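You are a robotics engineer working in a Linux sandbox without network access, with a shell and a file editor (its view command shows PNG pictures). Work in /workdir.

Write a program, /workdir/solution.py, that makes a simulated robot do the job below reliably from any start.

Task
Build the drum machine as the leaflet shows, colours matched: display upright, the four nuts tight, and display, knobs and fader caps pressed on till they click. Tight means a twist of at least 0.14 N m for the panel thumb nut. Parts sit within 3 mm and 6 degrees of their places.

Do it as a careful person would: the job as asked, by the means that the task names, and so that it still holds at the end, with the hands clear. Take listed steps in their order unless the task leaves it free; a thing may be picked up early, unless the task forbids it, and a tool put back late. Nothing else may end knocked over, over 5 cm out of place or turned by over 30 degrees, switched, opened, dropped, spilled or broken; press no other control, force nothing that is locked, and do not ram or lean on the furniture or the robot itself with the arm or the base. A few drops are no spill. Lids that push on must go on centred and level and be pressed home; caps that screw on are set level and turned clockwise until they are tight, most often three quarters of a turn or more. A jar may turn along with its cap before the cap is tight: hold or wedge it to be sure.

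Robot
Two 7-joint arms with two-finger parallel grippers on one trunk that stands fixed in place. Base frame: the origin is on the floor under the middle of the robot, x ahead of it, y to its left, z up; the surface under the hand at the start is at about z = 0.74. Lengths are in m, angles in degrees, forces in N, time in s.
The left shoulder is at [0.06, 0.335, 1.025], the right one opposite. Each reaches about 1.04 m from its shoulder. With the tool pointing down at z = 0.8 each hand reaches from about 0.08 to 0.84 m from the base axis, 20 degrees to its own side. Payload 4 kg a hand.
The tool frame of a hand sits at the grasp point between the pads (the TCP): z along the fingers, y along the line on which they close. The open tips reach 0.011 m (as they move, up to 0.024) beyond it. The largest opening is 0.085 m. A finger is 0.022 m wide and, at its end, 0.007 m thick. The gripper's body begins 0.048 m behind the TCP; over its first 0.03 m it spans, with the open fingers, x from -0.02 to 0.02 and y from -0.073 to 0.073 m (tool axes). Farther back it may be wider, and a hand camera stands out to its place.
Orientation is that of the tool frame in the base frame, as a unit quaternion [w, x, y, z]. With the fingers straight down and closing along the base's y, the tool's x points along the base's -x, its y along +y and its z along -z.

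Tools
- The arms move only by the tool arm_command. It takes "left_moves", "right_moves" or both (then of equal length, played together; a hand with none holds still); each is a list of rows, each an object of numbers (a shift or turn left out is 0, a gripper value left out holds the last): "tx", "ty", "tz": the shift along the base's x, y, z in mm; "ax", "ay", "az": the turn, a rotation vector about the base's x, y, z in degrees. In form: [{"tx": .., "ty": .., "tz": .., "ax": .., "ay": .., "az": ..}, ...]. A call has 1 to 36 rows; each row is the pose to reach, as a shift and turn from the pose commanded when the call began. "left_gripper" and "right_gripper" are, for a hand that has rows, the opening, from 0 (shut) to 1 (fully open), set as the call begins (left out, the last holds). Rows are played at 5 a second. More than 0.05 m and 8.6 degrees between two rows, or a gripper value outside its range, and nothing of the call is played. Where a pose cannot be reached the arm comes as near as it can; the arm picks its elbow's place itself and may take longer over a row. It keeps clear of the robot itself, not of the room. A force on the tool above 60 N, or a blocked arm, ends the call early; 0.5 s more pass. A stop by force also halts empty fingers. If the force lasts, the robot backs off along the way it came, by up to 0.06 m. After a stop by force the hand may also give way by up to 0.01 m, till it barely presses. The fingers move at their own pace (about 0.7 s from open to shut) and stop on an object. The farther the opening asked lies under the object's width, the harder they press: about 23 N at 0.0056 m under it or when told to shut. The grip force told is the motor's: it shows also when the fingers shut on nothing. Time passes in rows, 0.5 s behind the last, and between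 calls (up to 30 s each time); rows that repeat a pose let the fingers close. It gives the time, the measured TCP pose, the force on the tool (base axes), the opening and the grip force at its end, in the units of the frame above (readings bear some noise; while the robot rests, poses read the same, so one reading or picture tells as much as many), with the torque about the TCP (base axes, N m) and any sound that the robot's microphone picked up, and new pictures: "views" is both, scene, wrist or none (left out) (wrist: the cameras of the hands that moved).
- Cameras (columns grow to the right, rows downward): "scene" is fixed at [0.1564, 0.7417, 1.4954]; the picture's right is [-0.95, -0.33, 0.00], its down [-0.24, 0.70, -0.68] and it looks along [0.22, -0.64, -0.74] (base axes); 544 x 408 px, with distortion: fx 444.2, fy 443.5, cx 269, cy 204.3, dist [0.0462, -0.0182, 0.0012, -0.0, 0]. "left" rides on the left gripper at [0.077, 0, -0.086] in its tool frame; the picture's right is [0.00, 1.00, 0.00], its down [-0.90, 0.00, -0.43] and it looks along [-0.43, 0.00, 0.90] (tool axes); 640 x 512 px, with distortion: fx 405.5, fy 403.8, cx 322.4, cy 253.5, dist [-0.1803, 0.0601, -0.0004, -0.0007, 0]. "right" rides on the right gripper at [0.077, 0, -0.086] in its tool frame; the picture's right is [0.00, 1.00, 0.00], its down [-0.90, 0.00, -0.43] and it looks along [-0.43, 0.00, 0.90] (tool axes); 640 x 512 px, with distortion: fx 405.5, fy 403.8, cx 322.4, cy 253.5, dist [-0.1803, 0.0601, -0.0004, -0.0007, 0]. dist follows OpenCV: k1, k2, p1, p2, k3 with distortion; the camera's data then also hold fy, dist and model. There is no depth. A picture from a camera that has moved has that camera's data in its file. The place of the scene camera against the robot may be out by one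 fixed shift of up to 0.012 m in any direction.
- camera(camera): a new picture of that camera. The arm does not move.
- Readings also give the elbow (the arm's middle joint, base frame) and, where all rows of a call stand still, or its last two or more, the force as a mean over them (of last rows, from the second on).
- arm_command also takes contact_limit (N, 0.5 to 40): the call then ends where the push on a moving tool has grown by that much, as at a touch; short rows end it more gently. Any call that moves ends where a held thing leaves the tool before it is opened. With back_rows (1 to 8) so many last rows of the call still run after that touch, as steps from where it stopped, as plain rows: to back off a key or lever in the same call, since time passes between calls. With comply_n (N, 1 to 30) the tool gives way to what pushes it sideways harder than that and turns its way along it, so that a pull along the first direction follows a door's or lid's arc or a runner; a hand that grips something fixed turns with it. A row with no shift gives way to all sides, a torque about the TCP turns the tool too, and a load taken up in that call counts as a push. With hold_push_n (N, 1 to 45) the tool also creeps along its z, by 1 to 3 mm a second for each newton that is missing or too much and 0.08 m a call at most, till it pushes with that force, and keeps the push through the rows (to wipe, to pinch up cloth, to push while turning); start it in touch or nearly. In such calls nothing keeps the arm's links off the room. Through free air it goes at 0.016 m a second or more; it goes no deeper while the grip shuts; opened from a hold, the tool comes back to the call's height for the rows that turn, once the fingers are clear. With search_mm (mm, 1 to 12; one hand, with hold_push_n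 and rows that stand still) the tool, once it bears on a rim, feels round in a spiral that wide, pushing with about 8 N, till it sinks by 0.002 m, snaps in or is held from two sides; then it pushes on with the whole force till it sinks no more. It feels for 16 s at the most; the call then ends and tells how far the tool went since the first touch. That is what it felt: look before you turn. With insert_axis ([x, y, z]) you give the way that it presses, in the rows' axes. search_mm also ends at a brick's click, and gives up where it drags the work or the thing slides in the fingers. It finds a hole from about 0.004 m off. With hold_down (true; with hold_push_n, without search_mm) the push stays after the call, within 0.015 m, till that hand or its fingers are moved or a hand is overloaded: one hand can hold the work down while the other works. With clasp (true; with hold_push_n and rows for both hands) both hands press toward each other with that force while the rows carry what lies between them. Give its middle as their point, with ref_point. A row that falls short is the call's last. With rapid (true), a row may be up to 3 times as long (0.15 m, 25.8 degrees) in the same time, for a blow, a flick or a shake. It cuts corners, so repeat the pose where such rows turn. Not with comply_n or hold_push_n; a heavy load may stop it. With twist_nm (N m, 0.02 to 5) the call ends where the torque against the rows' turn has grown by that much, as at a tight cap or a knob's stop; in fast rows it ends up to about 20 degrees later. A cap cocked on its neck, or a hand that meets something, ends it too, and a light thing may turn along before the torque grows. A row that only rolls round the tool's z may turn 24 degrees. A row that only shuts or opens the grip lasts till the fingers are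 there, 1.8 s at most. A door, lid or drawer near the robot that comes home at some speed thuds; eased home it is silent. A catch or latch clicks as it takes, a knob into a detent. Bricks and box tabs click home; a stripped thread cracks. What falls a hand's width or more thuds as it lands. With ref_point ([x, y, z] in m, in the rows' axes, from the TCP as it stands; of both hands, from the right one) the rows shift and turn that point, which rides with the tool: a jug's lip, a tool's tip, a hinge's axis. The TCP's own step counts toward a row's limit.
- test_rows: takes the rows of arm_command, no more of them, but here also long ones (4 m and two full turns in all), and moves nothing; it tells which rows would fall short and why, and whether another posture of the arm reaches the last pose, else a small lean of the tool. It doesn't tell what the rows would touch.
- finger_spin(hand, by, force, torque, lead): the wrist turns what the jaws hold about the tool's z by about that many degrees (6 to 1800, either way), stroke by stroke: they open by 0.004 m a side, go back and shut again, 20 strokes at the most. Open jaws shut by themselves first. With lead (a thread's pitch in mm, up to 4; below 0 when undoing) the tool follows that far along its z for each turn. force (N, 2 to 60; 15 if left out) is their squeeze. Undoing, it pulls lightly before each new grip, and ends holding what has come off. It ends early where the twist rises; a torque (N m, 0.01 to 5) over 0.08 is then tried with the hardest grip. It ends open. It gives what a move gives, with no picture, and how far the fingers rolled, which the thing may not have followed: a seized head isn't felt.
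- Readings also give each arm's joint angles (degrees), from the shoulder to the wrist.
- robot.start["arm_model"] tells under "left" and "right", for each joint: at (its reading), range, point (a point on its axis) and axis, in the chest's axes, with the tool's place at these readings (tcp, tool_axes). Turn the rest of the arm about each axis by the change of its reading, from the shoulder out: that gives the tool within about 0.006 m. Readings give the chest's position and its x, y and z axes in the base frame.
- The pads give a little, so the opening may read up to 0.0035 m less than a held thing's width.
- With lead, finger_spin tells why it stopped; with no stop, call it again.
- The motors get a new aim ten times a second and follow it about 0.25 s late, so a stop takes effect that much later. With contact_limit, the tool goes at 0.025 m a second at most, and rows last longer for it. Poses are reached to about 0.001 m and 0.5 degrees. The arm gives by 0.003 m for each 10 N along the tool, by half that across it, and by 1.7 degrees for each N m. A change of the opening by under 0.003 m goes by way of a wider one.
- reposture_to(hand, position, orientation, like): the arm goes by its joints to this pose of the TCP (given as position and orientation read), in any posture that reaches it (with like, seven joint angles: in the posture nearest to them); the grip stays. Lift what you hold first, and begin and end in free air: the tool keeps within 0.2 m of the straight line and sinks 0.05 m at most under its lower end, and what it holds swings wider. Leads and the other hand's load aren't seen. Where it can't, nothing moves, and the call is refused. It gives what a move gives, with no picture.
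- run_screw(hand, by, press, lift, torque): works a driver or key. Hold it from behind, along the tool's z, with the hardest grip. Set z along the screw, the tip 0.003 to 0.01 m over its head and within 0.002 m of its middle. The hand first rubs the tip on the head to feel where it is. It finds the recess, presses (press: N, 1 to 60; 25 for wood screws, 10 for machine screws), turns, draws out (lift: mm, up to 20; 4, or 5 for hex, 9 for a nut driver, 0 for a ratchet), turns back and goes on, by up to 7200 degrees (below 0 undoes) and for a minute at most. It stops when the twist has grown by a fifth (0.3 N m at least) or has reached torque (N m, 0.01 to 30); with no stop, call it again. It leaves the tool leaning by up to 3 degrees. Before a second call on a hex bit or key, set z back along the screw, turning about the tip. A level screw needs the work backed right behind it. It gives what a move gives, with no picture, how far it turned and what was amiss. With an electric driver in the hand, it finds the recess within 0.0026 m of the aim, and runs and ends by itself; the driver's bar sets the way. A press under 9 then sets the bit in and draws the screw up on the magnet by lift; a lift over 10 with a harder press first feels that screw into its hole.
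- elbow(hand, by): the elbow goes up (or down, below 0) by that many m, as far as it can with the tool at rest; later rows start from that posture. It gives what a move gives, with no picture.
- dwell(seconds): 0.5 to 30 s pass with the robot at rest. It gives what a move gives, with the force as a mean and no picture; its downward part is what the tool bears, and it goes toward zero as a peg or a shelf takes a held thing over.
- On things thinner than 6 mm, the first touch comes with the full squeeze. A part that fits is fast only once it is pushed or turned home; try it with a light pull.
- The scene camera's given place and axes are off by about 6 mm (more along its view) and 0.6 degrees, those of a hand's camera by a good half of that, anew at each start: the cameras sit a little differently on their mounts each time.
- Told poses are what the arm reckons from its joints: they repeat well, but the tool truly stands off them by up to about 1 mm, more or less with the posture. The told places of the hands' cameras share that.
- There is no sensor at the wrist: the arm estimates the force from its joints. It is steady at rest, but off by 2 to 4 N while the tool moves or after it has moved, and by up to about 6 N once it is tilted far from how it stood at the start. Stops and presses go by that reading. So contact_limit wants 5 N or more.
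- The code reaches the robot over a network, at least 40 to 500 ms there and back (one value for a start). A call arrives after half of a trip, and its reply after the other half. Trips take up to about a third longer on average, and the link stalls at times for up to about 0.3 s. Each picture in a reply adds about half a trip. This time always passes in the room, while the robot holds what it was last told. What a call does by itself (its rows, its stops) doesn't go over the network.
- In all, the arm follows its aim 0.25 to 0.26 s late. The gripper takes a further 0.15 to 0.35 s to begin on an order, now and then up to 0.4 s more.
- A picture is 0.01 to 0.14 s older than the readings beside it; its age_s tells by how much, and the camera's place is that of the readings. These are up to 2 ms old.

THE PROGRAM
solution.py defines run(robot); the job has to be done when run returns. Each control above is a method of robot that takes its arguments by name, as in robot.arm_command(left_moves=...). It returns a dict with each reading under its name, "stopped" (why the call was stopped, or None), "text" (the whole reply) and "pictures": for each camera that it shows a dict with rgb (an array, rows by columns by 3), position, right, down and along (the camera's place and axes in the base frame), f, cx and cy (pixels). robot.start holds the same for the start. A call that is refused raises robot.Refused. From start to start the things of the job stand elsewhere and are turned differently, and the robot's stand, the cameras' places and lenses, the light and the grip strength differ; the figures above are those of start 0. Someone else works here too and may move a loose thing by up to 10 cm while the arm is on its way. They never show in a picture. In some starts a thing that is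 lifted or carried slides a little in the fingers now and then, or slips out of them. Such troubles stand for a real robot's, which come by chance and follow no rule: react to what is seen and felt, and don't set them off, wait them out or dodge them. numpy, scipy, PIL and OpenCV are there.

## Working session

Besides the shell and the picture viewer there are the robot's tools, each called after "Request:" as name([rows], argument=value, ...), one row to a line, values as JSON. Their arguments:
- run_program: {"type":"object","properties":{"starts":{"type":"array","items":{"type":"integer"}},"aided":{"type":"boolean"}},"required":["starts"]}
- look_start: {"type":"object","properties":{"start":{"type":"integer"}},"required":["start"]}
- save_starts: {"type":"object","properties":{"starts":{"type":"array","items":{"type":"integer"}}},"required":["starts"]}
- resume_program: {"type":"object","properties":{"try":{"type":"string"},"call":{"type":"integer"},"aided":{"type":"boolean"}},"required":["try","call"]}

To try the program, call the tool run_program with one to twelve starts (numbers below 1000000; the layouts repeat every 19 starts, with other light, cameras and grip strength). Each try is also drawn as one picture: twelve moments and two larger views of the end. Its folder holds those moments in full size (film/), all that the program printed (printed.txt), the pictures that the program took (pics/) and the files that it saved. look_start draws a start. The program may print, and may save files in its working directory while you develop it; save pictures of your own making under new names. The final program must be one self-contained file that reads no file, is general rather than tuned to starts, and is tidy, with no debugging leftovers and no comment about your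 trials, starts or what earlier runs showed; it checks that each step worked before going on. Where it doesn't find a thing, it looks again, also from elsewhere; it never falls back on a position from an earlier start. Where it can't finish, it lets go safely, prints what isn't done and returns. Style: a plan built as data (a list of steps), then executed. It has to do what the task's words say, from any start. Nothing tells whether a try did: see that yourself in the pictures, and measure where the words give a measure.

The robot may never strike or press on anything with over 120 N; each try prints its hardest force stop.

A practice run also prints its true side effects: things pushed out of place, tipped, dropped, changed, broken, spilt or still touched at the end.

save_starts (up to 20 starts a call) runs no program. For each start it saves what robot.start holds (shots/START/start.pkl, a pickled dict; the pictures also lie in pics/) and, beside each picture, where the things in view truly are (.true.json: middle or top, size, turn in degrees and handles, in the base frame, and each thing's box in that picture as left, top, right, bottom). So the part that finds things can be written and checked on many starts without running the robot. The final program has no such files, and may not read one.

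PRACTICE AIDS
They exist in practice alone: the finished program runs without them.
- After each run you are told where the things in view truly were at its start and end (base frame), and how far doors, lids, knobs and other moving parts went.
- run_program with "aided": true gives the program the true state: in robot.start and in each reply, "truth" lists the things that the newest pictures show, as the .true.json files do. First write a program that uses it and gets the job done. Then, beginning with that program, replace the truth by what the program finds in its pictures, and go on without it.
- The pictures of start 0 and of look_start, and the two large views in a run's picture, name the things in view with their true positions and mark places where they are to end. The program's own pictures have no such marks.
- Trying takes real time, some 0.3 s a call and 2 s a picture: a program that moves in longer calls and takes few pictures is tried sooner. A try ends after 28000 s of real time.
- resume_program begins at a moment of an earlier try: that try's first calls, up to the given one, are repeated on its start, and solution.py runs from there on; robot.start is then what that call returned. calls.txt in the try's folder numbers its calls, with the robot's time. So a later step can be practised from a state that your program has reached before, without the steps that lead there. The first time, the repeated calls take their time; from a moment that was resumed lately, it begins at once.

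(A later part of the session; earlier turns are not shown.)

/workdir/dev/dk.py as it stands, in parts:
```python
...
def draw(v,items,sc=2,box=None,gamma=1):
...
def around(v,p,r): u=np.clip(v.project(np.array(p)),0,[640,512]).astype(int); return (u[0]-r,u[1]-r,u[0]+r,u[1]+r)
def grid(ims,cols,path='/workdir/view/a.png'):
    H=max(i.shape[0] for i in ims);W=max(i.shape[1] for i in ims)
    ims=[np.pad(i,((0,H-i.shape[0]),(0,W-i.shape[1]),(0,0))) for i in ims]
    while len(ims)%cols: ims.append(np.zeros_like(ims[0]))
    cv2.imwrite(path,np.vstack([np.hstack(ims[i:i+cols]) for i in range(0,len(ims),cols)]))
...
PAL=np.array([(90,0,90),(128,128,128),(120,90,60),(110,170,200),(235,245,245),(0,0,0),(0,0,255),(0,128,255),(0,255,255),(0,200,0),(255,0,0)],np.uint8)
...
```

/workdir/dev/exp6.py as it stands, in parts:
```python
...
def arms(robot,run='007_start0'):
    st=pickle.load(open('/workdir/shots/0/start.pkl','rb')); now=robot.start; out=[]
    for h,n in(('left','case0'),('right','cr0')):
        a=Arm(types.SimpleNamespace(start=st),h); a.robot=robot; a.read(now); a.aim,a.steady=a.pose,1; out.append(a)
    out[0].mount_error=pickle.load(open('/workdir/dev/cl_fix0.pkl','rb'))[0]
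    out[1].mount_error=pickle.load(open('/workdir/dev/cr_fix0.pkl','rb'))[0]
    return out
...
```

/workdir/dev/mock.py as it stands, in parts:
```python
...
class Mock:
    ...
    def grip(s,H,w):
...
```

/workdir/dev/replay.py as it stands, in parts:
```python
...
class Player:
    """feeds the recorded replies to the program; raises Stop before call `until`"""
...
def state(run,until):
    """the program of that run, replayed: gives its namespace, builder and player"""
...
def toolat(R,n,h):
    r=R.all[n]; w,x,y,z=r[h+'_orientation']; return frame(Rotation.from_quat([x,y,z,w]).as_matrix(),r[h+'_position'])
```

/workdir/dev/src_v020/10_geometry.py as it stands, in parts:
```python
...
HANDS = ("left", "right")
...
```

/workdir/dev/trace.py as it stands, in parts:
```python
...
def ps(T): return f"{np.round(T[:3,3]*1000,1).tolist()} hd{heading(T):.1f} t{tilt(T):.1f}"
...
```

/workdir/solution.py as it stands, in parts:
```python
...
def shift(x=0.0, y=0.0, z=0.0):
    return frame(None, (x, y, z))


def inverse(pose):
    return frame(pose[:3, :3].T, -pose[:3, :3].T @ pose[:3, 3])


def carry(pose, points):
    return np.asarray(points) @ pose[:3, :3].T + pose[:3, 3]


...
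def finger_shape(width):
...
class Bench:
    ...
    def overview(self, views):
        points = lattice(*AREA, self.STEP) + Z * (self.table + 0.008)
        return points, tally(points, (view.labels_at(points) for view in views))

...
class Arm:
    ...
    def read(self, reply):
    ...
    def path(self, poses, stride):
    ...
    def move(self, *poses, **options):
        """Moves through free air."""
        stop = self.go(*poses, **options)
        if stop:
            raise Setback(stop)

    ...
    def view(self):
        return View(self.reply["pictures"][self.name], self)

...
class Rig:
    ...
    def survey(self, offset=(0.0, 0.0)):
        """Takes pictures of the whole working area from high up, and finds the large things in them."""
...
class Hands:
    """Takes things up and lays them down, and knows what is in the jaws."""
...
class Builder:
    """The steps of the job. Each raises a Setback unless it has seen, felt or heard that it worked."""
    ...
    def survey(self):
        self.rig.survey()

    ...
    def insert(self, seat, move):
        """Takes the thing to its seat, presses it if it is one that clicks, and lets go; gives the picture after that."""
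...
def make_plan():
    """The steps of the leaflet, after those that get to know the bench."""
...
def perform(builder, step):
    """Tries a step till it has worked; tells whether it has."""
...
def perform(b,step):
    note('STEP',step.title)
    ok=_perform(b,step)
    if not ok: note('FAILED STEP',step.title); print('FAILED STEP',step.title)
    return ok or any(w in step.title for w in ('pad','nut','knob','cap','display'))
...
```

View /workdir/view/a.png

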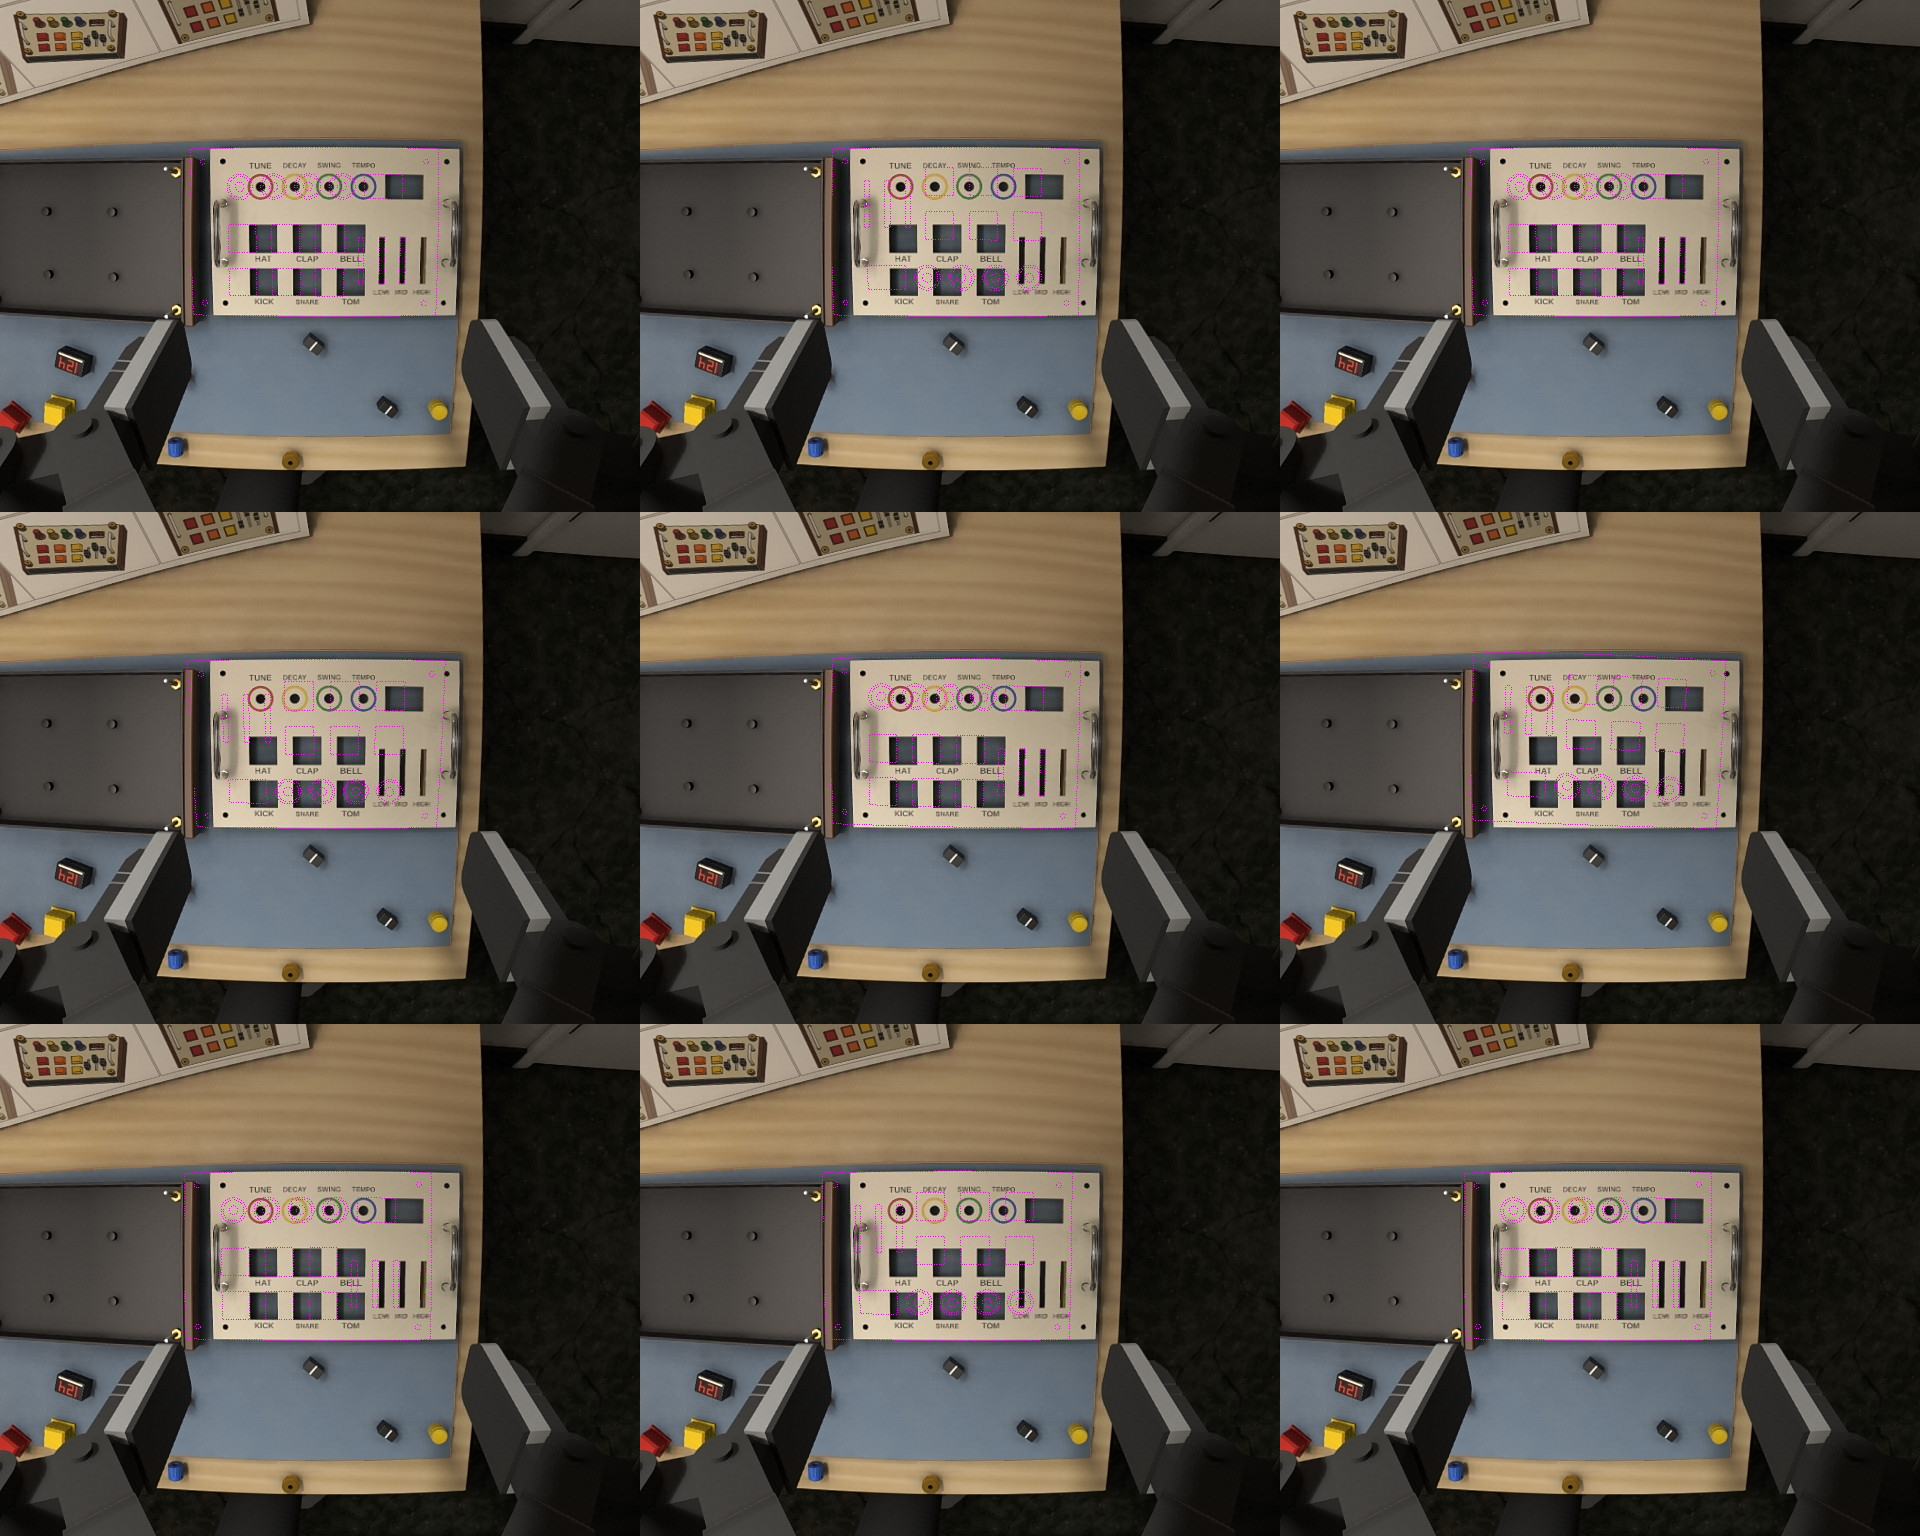

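```bash
cd /workdir && cat > /tmp/a.py <<'E'
import sys,time; sys.path.insert(0,'/workdir/dev')
from replay import *
ims=[]
for run in ('021_start27','021_start36','021_start22','021_start34'):
    src=open(f'/workdir/runs/{run}/solution.py').read().split('# ---- dev tracing')[0]
    m=types.ModuleType('sol'); sys.modules['sol']=m; exec(compile(src,'sol','exec'),m.__dict__)
    p=Player(run,12); b=m.Builder(p)
    try: b.survey()
    except Exception as e: print(e)
    pts,votes=b.bench.overview(b.rig.overview)
    ims.append(cv2.resize(PAL[votes.argmax(-1)][::-1,::-1],None,fx=1.5,fy=1.5,interpolation=0)[60:400])
    v=b.rig.overview
    print([a.cast for a in b.rig.arms])
    ims.append(np.hstack([cv2.resize(v[k].rgb[:,:,::-1],None,fx=.62,fy=.62) for k in (0,4)]))
grid(ims,2)
E
python3 /tmp/a.py
```

```text
[array([ 0.06, -0.04]), array([ 0.04, -0.02])]
the panel is not in sight
[array([ 0.04, -0.04]), array([8.67361738e-18, 8.67361738e-18])]
[array([0.02, 0.02]), array([0.02, 0.04])]
[array([-0.04,  0.04]), array([-0.06,  0.04])]
```

View /workdir/view/a.png

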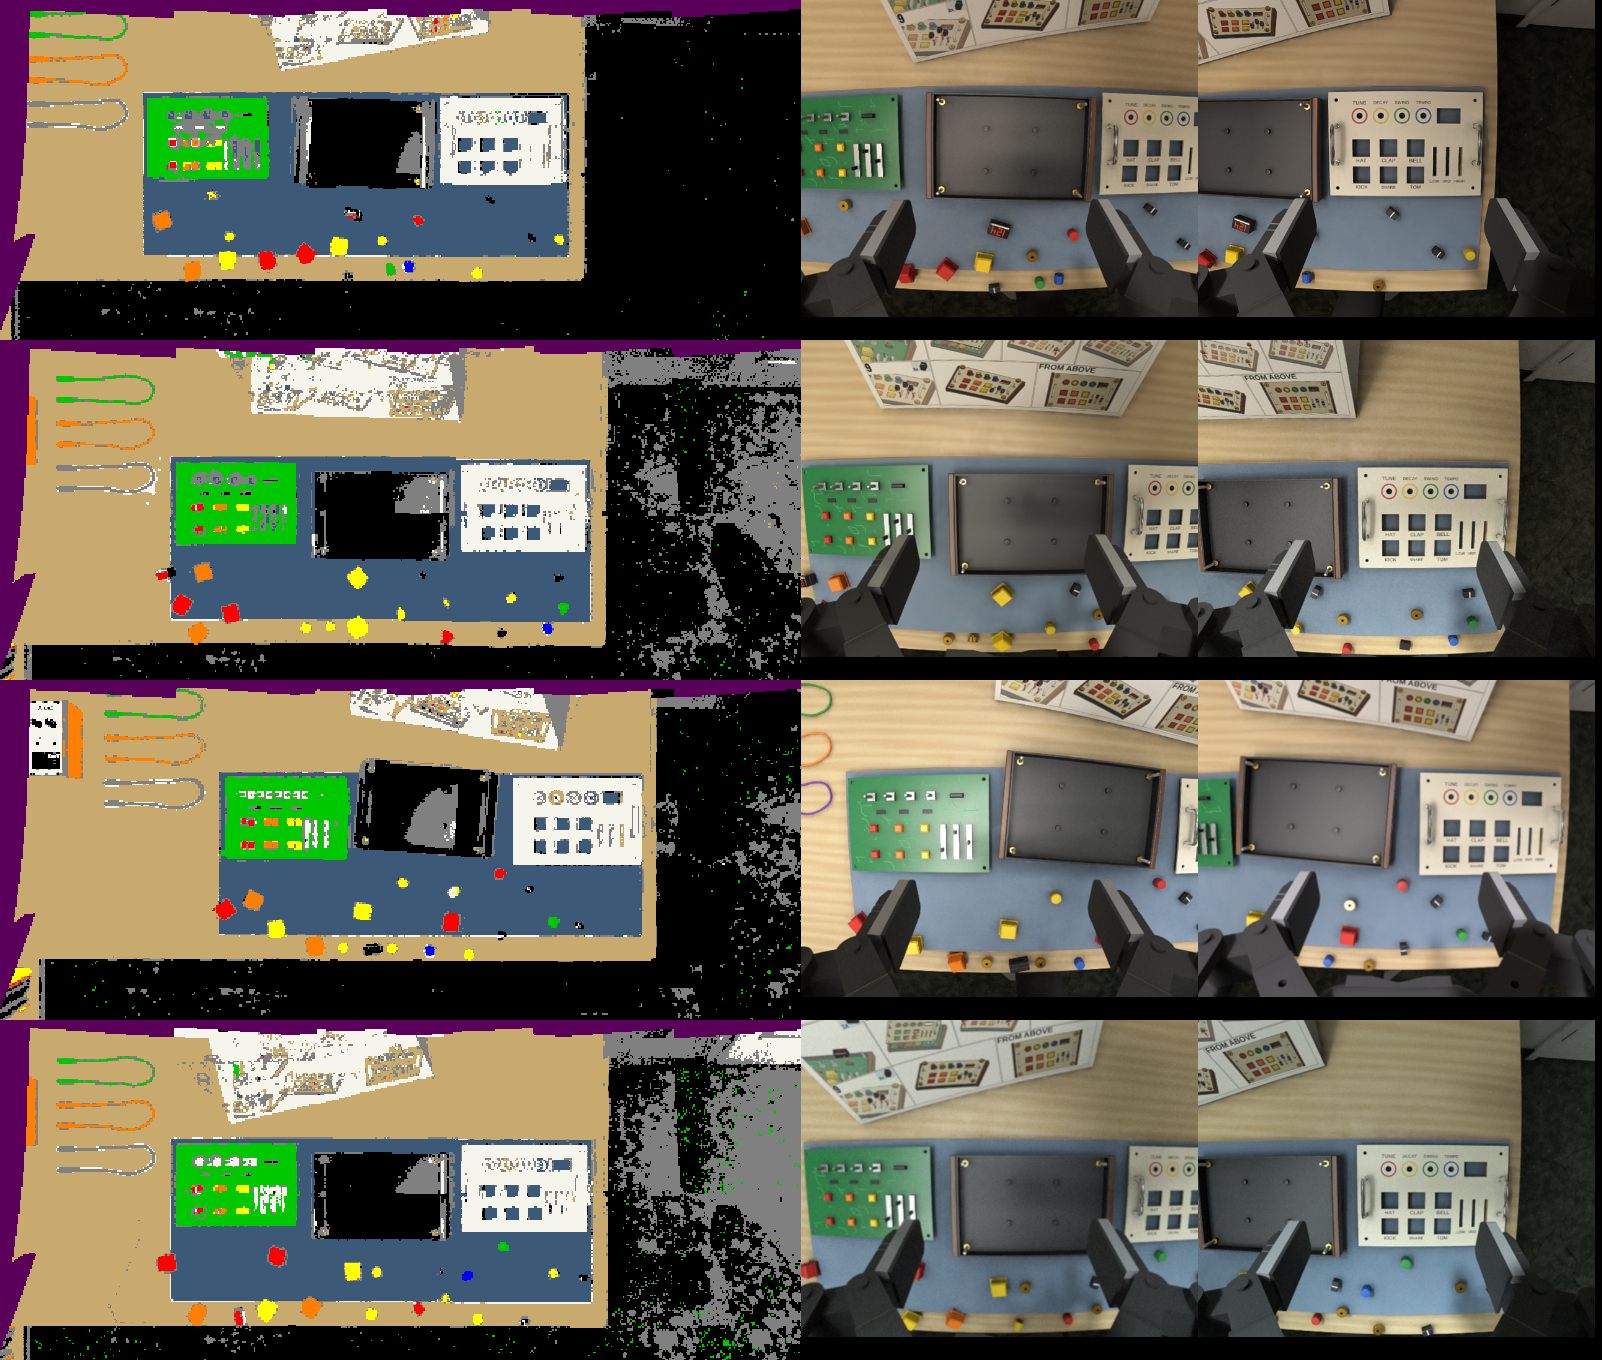

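```bash
cd /workdir && cat > /tmp/a.py <<'E'
import sys,time; sys.path.insert(0,'/workdir/dev')
from replay import *
m,b,p=state('021_start27',168)
R=p.R
for n in range(160,168):
    nm,k=p.sent[n]; r=R.all[n]
    print(n,nm,{a:(np.round(v,3).tolist() if a in('position','orientation','like') else (len(v),np.round(list(v[-1].values()),1).tolist()) if 'moves' in a else v) for a,v in k.items()})
    if not isinstance(r,str):
        for h in HANDS: print('    ',h,ps(toolat(R,n,h)),r[h+'_joint angles'],r[h+'_elbow'])
print(b.rig.arms[1].limits)
E
python3 /tmp/a.py; grep -h "reposture" runs/021_start*/log.txt runs/020_start*/log.txt | cut -c1-150
```

```text
calibrate the right camera: the panel is not where it was
calibrate the right camera: the panel is not where it was
calibrate the right camera: the panel is not where it was
calibrate the right camera: the panel is not where it was
calibrate the right camera: the panel is not where it was
calibrate the right camera: the panel is not where it was
fit the front red pad: reposture_to was refused: it found no way there; nothing moved
fit the front red pad: reposture_to was refused: it found no way there; nothing moved
160 arm_command {'left_moves': (17, [-0.0, 0.0, 0.0, 0.0, -0.0, 120.0]), 'views': 'wrist'}
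     left [359.5 315.  806.2] hd 180.00 tilt 179.89 [52.1, 45.3, 74.6, 133.9, -61.4, 51.4, 8.7] [0.254, 0.097, 1.3159]
     right [ 300.8 -579.2 1030.6] hd -53.13 tilt 179.74 [16.7, 14.7, 78.6, 104.0, -15.2, 73.7, 20.8] [0.1711, -0.308, 1.4299]
161 arm_command {'left_moves': (16, [-59.1, 263.9, 223.5, -0.0, 0.0, -11.4])}
     left [ 300.   579.4 1030.1] hd 180.00 tilt 179.89 [19.9, 19.8, 87.6, 104.2, -20.5, 75.8, 27.6] [0.204, 0.29, 1.4188]
     right [ 300.8 -579.3 1030.6] hd -53.13 tilt 179.74 [16.7, 14.7, 78.6, 104.0, -15.2, 73.7, 20.8] [0.1711, -0.308, 1.4299]
162 arm_command {'right_moves': (33, [26.7, 897.3, -209.5, -32.2, -9.1, 143.7]), 'right_gripper': 0.4, 'views': 'wrist'}
     left [ 300.   579.4 1030.1] hd 180.00 tilt 179.89 [19.9, 19.8, 87.6, 104.2, -20.5, 75.8, 27.6] [0.2031, 0.29, 1.4191]
     right [326.1 270.2 851.8] hd 74.49 tilt 155.20 [81.4, 54.9, 9.5, 60.6, 19.0, 62.6, 8.9] [0.1168, 0.0101, 1.2661]
163 arm_command {'right_moves': (3, [0.0, 0.0, 50.2, 0.0, 0.0, 0.0])}
     left [ 300.   579.4 1030.1] hd 180.00 tilt 179.89 [19.9, 19.8, 87.6, 104.2, -20.5, 75.8, 27.6] [0.2039, 0.2901, 1.419]
     right [326.1 270.1 852.2] hd 75.98 tilt 155.24 [81.4, 54.7, 9.5, 60.8, 19.0, 62.4, 8.8] [0.1171, 0.0101, 1.267]
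164 reposture_to {'hand': 'right', 'position': [0.327, 0.318, 0.902], 'orientation': [0.171, 0.616, 0.757, 0.135], 'like': [74.059, 63.002, -11.394, 49.723, 38.124, 67.868, 7.965]}
165 arm_command {'right_moves': (10, [1.4, 48.0, -31.6, -1.7, -0.3, 8.0]), 'right_gripper': 0.4, 'views': 'wrist'}
     left [ 300.   579.3 1030.1] hd 180.00 tilt 179.89 [19.9, 19.8, 87.6, 104.2, -20.5, 75.8, 27.6] [0.203, 0.2901, 1.419]
     right [326.1 270.  852.1] hd 75.98 tilt 155.24 [81.4, 54.8, 9.5, 60.8, 19.0, 62.4, 8.8] [0.1171, 0.0101, 1.267]
166 arm_command {'right_moves': (3, [0.0, 0.0, 49.8, 0.0, 0.0, 0.0])}
     left [ 300.   579.4 1030.1] hd 180.00 tilt 179.89 [19.9, 19.8, 87.6, 104.2, -20.5, 75.8, 27.6] [0.203, 0.2901, 1.419]
     right [326.1 270.1 852.1] hd 75.98 tilt 155.24 [81.4, 54.8, 9.5, 60.8, 19.0, 62.4, 8.8] [0.1171, 0.0101, 1.267]
167 reposture_to {'hand': 'right', 'position': [0.327, 0.318, 0.902], 'orientation': [0.171, 0.616, 0.757, 0.135], 'like': [74.059, 63.002, -11.394, 49.723, 38.124, 67.868, 7.965]}
[[-175.  175.]
 [-126.  126.]
 [-175.  175.]
 [   2.  145.]
 [-175.  175.]
 [-117.  117.]
 [-175.  175.]]
[385 #118]     reposture left  [381.2, 298.1, 896.4] F [-0.3, 0.8, 0.7] w 0.0848 []
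[431 #132]     reposture right  [316.6, 142.6, 899.9] F [-2.1, 1.0, 0.2] w 0.0852 []
[1285 #370]     reposture right  [345.3, 168.1, 911.0] F [0.7, -1.2, -1.9] w 0.0852 []
[654 #164] REFUSED reposture_to it found no way there; nothing moved
[654 #164] !! SETBACK reposture_to was refused: it found no way there; nothing moved
[657 #167] REFUSED reposture_to it found no way there; nothing moved
[657 #167] !! SETBACK reposture_to was refused: it found no way there; nothing moved
[659 #170] REFUSED reposture_to it found no way there; nothing moved
[659 #170] !! SETBACK reposture_to was refused: it found no way there; nothing moved
[662 #173] REFUSED reposture_to it found no way there; nothing moved
[662 #173] !! SETBACK reposture_to was refused: it found no way there; nothing moved
[665 #176] REFUSED reposture_to it found no way there; nothing moved
[665 #176] !! SETBACK reposture_to was refused: it found no way there; nothing moved
[668 #179] REFUSED reposture_to it found no way there; nothing moved
[668 #179] !! SETBACK reposture_to was refused: it found no way there; nothing moved
[670 #182] REFUSED reposture_to it found no way there; nothing moved
[670 #182] !! SETBACK reposture_to was refused: it found no way there; nothing moved
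[673 #185] REFUSED reposture_to it found no way there; nothing moved
[673 #185] !! SETBACK reposture_to was refused: it found no way there; nothing moved
[676 #188] REFUSED reposture_to it found no way there; nothing moved
[676 #188] !! SETBACK reposture_to was refused: it found no way there; nothing moved
[679 #191] REFUSED reposture_to it found no way there; nothing moved
[679 #191] !! SETBACK reposture_to was refused: it found no way there; nothing moved
[888 #256]     reposture left  [388.7, 429.5, 1071.1] F [0.5, -0.3, -0.3] w 0.0853 []
[225 #58]     reposture right  [525.6, 118.3, 896.7] F [1.1, -0.4, -1.1] w 0.026 []
[597 #167]     reposture left  [376.7, 100.2, 910.8] F [-0.5, 0.0, -0.6] w 0.0853 []
[410 #116]     reposture left  [356.6, 417.9, 897.4] F [1.7, -0.6, -1.1] w 0.0848 []
[1903 #570]     reposture left  [356.3, -61.5, 910.1] F [0.6, 0.1, 0.5] w 0.02 []
[1194 #255]     reposture left  [386.9, -17.4, 910.2] F [0.2, -1.8, -1.5] w 0.0184 []
[515 #162]     reposture left  [443.3, 343.6, 901.2] F [-1.8, -0.8, -0.9] w 0.0851 []
[528 #168]     reposture left  [576.5, -23.0, 896.3] F [-0.5, 0.3, -0.4] w 0.026 []
[576 #182]     reposture right  [673.6, -73.2, 896.7] F [-0.1, 0.4, -0.4] w 0.022 []
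[386 #126]     reposture right  [341.3, 107.7, 897.1] F [0.8, 0.5, 0.9] w 0.0851 []
[421 #139]     reposture right  [367.0, 38.0, 896.4] F [-0.9, -0.4, 0.6] w 0.0851 []
[437 #145]     reposture right  [419.0, 1.9, 895.1] F [-1.6, -0.5, 0.1] w 0.0 ['heard: thud', 'stopped (right hand): the held thing left the tool; the
```

```bash
cd /workdir && grep -n -B4 "did not take" runs/021_start{34,36}/log.txt | cut -c1-200; grep -n "SETBACK" runs/021_start{34,36,27}/log.txt | grep -v "reposture\|did not take" | cut -c1-150
```

```text
runs/021_start34/log.txt-179-[1238 #282] STEP fit the rear right nut
runs/021_start34/log.txt-180-[1248 #284]     seen 2v at [379, -256, 758]: 1.46 e0.49 yellow nut [380, -254, 755] t13 | 1.03 e0.35 yellow knob [379, -254, 755] t166
runs/021_start34/log.txt-181-[1248 #284]   plan yellow nut [380, -254, 755] t13: right seat cost0.9 w0.019/0.027 lean13
runs/021_start34/log.txt-182-[1260 #286]     confirm s0.54 [-0.8, 0.9, -0.2] hd12.7 t2.9
runs/021_start34/log.txt:183:[1268 #290] !! SETBACK the grip did not take
--
runs/021_start36/log.txt-36-[365 #102] STEP fit the rear orange pad
runs/021_start36/log.txt-37-[374 #104]     seen 2v at [415, 446, 758]: 1.66 e0.66 orange pad [413, 446, 759] t0 | 0.93 e0.34 orange pad [414, 446, 753] t151
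runs/021_start36/log.txt-38-[374 #104]   plan orange pad [413, 446, 759] t0: left seat cost0.3 w0.026/0.034 lean0
runs/021_start36/log.txt-39-[378 #105]     confirm s0.84 [-1.6, -0.4, 0.0] hd0.3 t0.0
runs/021_start36/log.txt:40:[385 #109] !! SETBACK the grip did not take
--
runs/021_start36/log.txt-74-[496 #148]   plan orange pad [289, 458, 750] t0: left stage [372.0, 158.0, 749.2] hd-30.0 t0.0 cost2.9 w0.026/0.039 lean0
runs/021_start36/log.txt-75-[500 #149]     confirm s0.61 [0.2, -0.0, 0.0] hd-0.3 t0.0
runs/021_start36/log.txt-76-[503 #150]     arm_comma left {'contact_limit': 9} [291.6, 461.1, 771.2] F [0.4, -1.4, -0.1] w 0.0392 ['stopped in row 11: touch']
runs/021_start36/log.txt-77-[504 #151]     arm_comma left {'contact_limit': 9} [291.8, 460.7, 771.4] F [0.3, -1.2, 0.8] w 0.0392 ['stopped in row 1: touch']
runs/021_start36/log.txt:78:[507 #153] !! SETBACK the grip did not take
--
runs/021_start36/log.txt-80-[516 #155]   plan orange pad [289, 458, 751] t0: left stage [372.0, 158.0, 749.2] hd0.0 t0.0 cost1.5 w0.026/0.039 lean7
runs/021_start36/log.txt-81-[521 #156]     confirm s0.62 [-0.3, -0.4, -0.0] hd0.2 t0.0
runs/021_start36/log.txt-82-[524 #157]     arm_comma left {'contact_limit': 9} [290.9, 456.4, 772.9] F [0.7, -0.9, 0.1] w 0.0388 ['stopped in row 11: touch']
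runs/021_start36/log.txt-83-[525 #158]     arm_comma left {'contact_limit': 9} [291.1, 456.7, 772.7] F [1.2, -0.6, 0.6] w 0.0388 ['stopped in row 1: touch']
runs/021_start36/log.txt:84:[528 #160] !! SETBACK the grip did not take
--
runs/021_start36/log.txt-86-[535 #162]   plan orange pad [289, 458, 751] t0: left stage [372.0, 158.0, 749.2] hd0.0 t0.0 cost1.4 w0.026/0.039 lean7
runs/021_start36/log.txt-87-[538 #163]     confirm s0.74 [-0.1, -0.0, 0.0] hd0.1 t0.0
runs/021_start36/log.txt-88-[542 #164]     arm_comma left {'contact_limit': 9} [291.4, 457.2, 772.6] F [1.0, -0.7, 1.9] w 0.0392 ['stopped in row 11: touch']
runs/021_start36/log.txt-89-[543 #165]     arm_comma left {'contact_limit': 9} [291.6, 457.1, 772.8] F [0.9, 0.5, 0.6] w 0.0396 ['stopped in row 1: touch']
runs/021_start36/log.txt:90:[545 #167] !! SETBACK the grip did not take
--
runs/021_start36/log.txt-150-[812 #252]     seen 2v at [334, 50, 758]: 2.00 e0.80 yellow knob [333, 49, 758] t1 | 1.60 e0.88 yellow knob [333, 49, 756] t179
runs/021_start36/log.txt-151-[820 #254]     seen 2v at [301, 242, 749]: 1.89 e0.71 yellow nut [299, 241, 745] t4 | 1.89 e0.69 yellow nut [299, 241, 746] t4
runs/021_start36/log.txt-152-[820 #254]   plan yellow nut [299, 241, 745] t0: right stage [376.0, 82.0, 749.2] hd-15.0 t0.0 cost2.7 w0.019/0.024 lean0
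runs/021_start36/log.txt-153-[832 #256]     confirm s0.68 [0.3, 1.0, 0.0] hd3.2 t0.0
runs/021_start36/log.txt:154:[838 #259] !! SETBACK the grip did not take
--
runs/021_start36/log.txt-221-[1402 #411] STEP fit the rear right nut
runs/021_start36/log.txt-222-[1411 #413]     seen 2v at [305, 194, 749]: 1.88 e0.76 yellow nut [304, 193, 748] t51 | 1.24 e0.36 yellow nut [304, 193, 749] t79
runs/021_start36/log.txt-223-[1411 #413]   plan yellow nut [304, 193, 748] t51: right stage [384.0, 66.0, 750.3] hd-150.0 t0.0 cost1.2 w0.019/0.028 lean21
runs/021_start36/log.txt-224-[1424 #415]     confirm s0.75 [-0.8, 1.9, -2.3] hd0.4 t0.5
runs/021_start36/log.txt:225:[1429 #418] !! SETBACK the grip did not take
--
runs/021_start36/log.txt-275-[1704 #504] STEP fit the blue knob
runs/021_start36/log.txt-276-[1712 #506]     seen 2v at [306, -247, 749]: 1.92 e0.75 blue knob [306, -248, 749] t1 | 1.81 e0.63 blue knob [306, -248, 749] t5
runs/021_start36/log.txt-277-[1712 #506]   plan blue knob [306, -248, 749] t0: left seat cost3.2 w0.018/0.022 lean0
runs/021_start36/log.txt-278-[1716 #507]     confirm s0.74 [0.4, 0.0, 0.0] hd3.9 t0.0
runs/021_start36/log.txt:279:[1722 #510] !! SETBACK the grip did not take
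runs/021_start36/log.txt:2:[44 #11] !! SETBACK the panel is not in sight
runs/021_start36/log.txt:3:[77 #20] !! SETBACK the panel is not in sight
runs/021_start36/log.txt:4:[110 #29] !! SETBACK the panel is not in sight
runs/021_start36/log.txt:5:[143 #38] !! SETBACK the panel is not in sight
runs/021_start36/log.txt:6:[176 #47] !! SETBACK the panel is not in sight
runs/021_start36/log.txt:7:[209 #56] !! SETBACK the panel is not in sight
runs/021_start36/log.txt:127:[700 #215] !! SETBACK the display has slid in the fingers
runs/021_start27/log.txt:3:[107 #25] !! SETBACK the panel is not where it was
runs/021_start27/log.txt:4:[173 #40] !! SETBACK the panel is not where it was
runs/021_start27/log.txt:5:[238 #55] !! SETBACK the panel is not where it was
runs/021_start27/log.txt:6:[304 #70] !! SETBACK the panel is not where it was
runs/021_start27/log.txt:7:[370 #85] !! SETBACK the panel is not where it was
runs/021_start27/log.txt:8:[436 #100] !! SETBACK the panel is not where it was
runs/021_start27/log.txt:128:[840 #242] !! SETBACK what the hand held has slipped out
```

```bash
cd /workdir && cat > dev/rp.py <<'E'
"""replays a run with hooks; m,b,p=play(run,until,hook) where hook(m,p) may patch the module before it runs"""
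from replay import *
def play(run,until,hook=None,quiet=True):
    src=open(f'/workdir/runs/{run}/solution.py').read().split('# ---- dev tracing')[0]
    m=types.ModuleType('sol'); sys.modules['sol']=m; exec(compile(src,'sol','exec'),m.__dict__)
    if quiet: m.print=lambda *a:None
    p=Player(run,until)
    if hook: hook(m,p)
    b=m.Builder(p); p.b=b
    try:
        for st in m.make_plan(): m.perform(b,st)
    except Stop: pass
    return m,b,p
E
cat > /tmp/a.py <<'E'
import sys,time; sys.path.insert(0,'/workdir/dev')
from rp import *
run=sys.argv[1]; ims=[]
def hook(m,p):
    f=m.Hands.sight
    def sight(s,move):
        t=f(s,move); p.last=(p.n,t,move,move.arm.view(),move.thing.kind,move.thing.pose.copy()); return t
    m.Hands.sight=sight
    g=m.Hands.grasp
    def grasp(s,move):
        try: return g(s,move)
        except m.Setback as e:
            if 'did not take' in str(e):
                n,t,mv,v,kind,pose=p.last; h=mv.arm.name
                print(n,kind.name,'tool',ps(t),'thing',ps(pose),'width',mv.grip.width,mv.grip.span,mv.take.opening,'bias',mv.arm.bias.round(4))
                for k in range(n+1,p.n+1):
                    r=p.R.all[k]; T=shift(*mv.arm.bias)@toolat(p.R,k,h); print('    ',k,ps(inverse(t)@T),r[h+'_grip_width'],r[h+'_contact_force'],(r['stopped'] or '')[:30])
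                ims.append(draw(v,[(kind.shape,pose),(finger_shape(mv.take.opening),t)],2,around(v,carry(pose,kind.middle),110)))
                v2=mv.arm.view(); ims.append(draw(v2,[(kind.shape,pose)],2,around(v2,carry(pose,kind.middle),110)))
            raise
    m.Hands.grasp=grasp
play(run,int(sys.argv[2]),hook)
grid(ims,4,f'/workdir/view/{sys.argv[3]}.png')
E
python3 /tmp/a.py 021_start36 512 a & python3 /tmp/a.py 021_start34 292 b > /tmp/b.txt; wait; cat /tmp/b.txt
```

```text
105 pad tool [411.46 445.35 779.97] hd 53.13 tilt 180.00 thing [411.46 445.35 748.58] hd 15.17 tilt 0.00 width 0.026 0.026 0.034 bias [ 0.     -0.0009 -0.    ]
     106 [-0.04 -0.48  0.27] hd 0.24 tilt 0.26 0.0344 [0.1, 0.6, -1.5] 
     107 [0.02 0.06 0.07] hd 0.24 tilt 0.26 0.0 [0.1, 0.8, -1.9] 
     108 [0.02 0.06 0.07] hd 0.24 tilt 0.26 0.034 [0.2, 0.8, -2.0] 
     109 [  0.29   0.23 -50.43] hd 0.24 tilt 0.23 0.034 [0.0, -0.8, -0.4] 
149 pad tool [291.56 460.09 768.28] hd -54.46 tilt 180.00 thing [289.07 458.42 740.05] hd 34.01 tilt 0.00 width 0.026 0.03120000000009803 0.03920000000009803 bias [-0.     -0.0009 -0.    ]
     150 [ 0.08 -0.07 -2.9 ] hd -0.17 tilt 0.26 0.0392 [0.4, -1.4, -0.1] stopped in row 11 (left hand):
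     151 [ 0.03  0.37 -3.1 ] hd 0.19 tilt 0.26 0.0392 [0.3, -1.2, 0.8] stopped in row 1 (left hand): 
     152 [ 0.03  0.37 -3.1 ] hd 0.30 tilt 0.26 0.0392 [0.3, -1.1, 0.9] 
     153 [ -0.27  -0.44 -52.5 ] hd 0.30 tilt 0.26 0.0392 [0.0, -0.1, -0.6] 
156 pad tool [290.29 455.95 768.27] hd 124.39 tilt 172.50 thing [288.93 457.93 740.2 ] hd 34.39 tilt 0.00 width 0.026 0.031200000000049022 0.03920000000004902 bias [-0.     -0.0009 -0.    ]
     157 [ 0.1  -0.25 -4.66] hd 0.18 tilt 0.30 0.0388 [0.7, -0.9, 0.1] stopped in row 11 (left hand):
     158 [-0.01 -0.58 -4.45] hd -0.10 tilt 0.66 0.0388 [1.2, -0.6, 0.6] stopped in row 1 (left hand): 
     159 [ 0.02  0.42 -4.55] hd -0.07 tilt 0.21 0.0388 [1.3, -1.2, 0.1] 
     160 [  0.87   0.7  -54.19] hd -0.07 tilt 0.21 0.0388 [0.4, -1.5, -1.4] 
163 pad tool [290.39 456.29 768.34] hd -55.57 tilt 172.50 thing [289.03 458.27 740.27] hd 34.43 tilt 0.00 width 0.026 0.031200000000147044 0.03920000000014705 bias [-0.     -0.0009 -0.    ]
     164 [ 0.01  0.84 -4.28] hd 0.10 tilt 0.44 0.0392 [1.0, -0.7, 1.9] stopped in row 11 (left hand):
     165 [-0.16  0.94 -4.5 ] hd -0.03 tilt 0.11 0.0396 [0.9, 0.5, 0.6] stopped in row 1 (left hand): 
     166 [-0.16  0.94 -4.5 ] hd -0.03 tilt 0.11 0.0396 [1.5, 0.5, 0.3] 
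     167 [ -0.44   0.11 -53.76] hd -0.03 tilt 0.11 0.0392 [1.0, -0.5, -0.3] 
256 nut tool [295.09 246.5  768.12] hd -90.00 tilt 180.00 thing [299.49 242.43 739.08] hd 2.21 tilt 0.00 width 0.019 0.019500000000000003 0.024000000000000004 bias [0.001  0.0007 0.0001]
     257 [ 0.22 -1.36 -4.17] hd 0.17 tilt 0.36 0.024 [0.1, -1.2, 8.1] 
     258 [ 0.21 -1.22 -4.17] hd 0.17 tilt 0.41 0.024 [0.1, -1.1, 7.4] 
     259 [  0.1   -0.3  -49.97] hd 0.17 tilt 0.11 0.024 [0.6, 0.4, 1.0] 
415 nut tool [298.44 194.05 766.21] hd -5.07 tilt 159.23 thing [311.51 192.89 743.46] hd -95.07 tilt 50.77 width 0.019 0.019500000000000003 0.027500000000000004 bias [0.001  0.0006 0.0001]
     416 [-0.03  0.43 -1.81] hd -0.06 tilt 0.02 0.0276 [-2.4, 0.2, 2.8] 
     417 [-0.02  0.03 -1.71] hd 0.10 tilt 0.31 0.0276 [-2.1, 0.1, 3.4] 
     418 [  0.13  -0.39 -49.89] hd -0.06 tilt 0.12 0.0276 [-0.1, 3.0, -2.0] 
507 knob tool [ 306.79 -247.8   770.82] hd 0.00 tilt 180.00 thing [ 306.79 -247.8   739.66] hd -0.31 tilt 0.00 width 0.018 0.018 0.0225 bias [-0.     -0.0009  0.    ]
     508 [ 0.6   0.32 -2.29] hd -0.08 tilt 0.11 0.0232 [-0.4, 2.6, 3.3] 
     509 [ 0.6   0.32 -2.19] hd -0.08 tilt 0.11 0.0232 [-0.4, 2.6, 3.5] 
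     510 [ -0.    -0.08 -50.19] hd 0.04 tilt 0.26 0.0228 [-0.3, 0.3, 0.2] 
286 nut tool [ 383.14 -253.36  775.57] hd 175.36 tilt 167.30 thing [ 377.27 -254.44  749.09] hd 100.36 tilt 12.70 width 0.019 0.019 0.027 bias [-0.0009 -0.0002 -0.    ]
     287 [ 0.54  0.13 -0.12] hd -0.14 tilt 0.33 0.0272 [-0.2, -0.3, -0.8] 
     288 [ 0.32 -0.09 -0.05] hd -0.15 tilt 0.48 0.0 [-0.3, -0.5, -1.6] 
     289 [ 0.32 -0.09 -0.05] hd -0.15 tilt 0.48 0.0268 [-0.5, 0.3, -1.6] 
     290 [ -0.26  -0.05 -49.96] hd -0.15 tilt 0.48 0.0268 [-0.3, 0.6, -0.8] 
```

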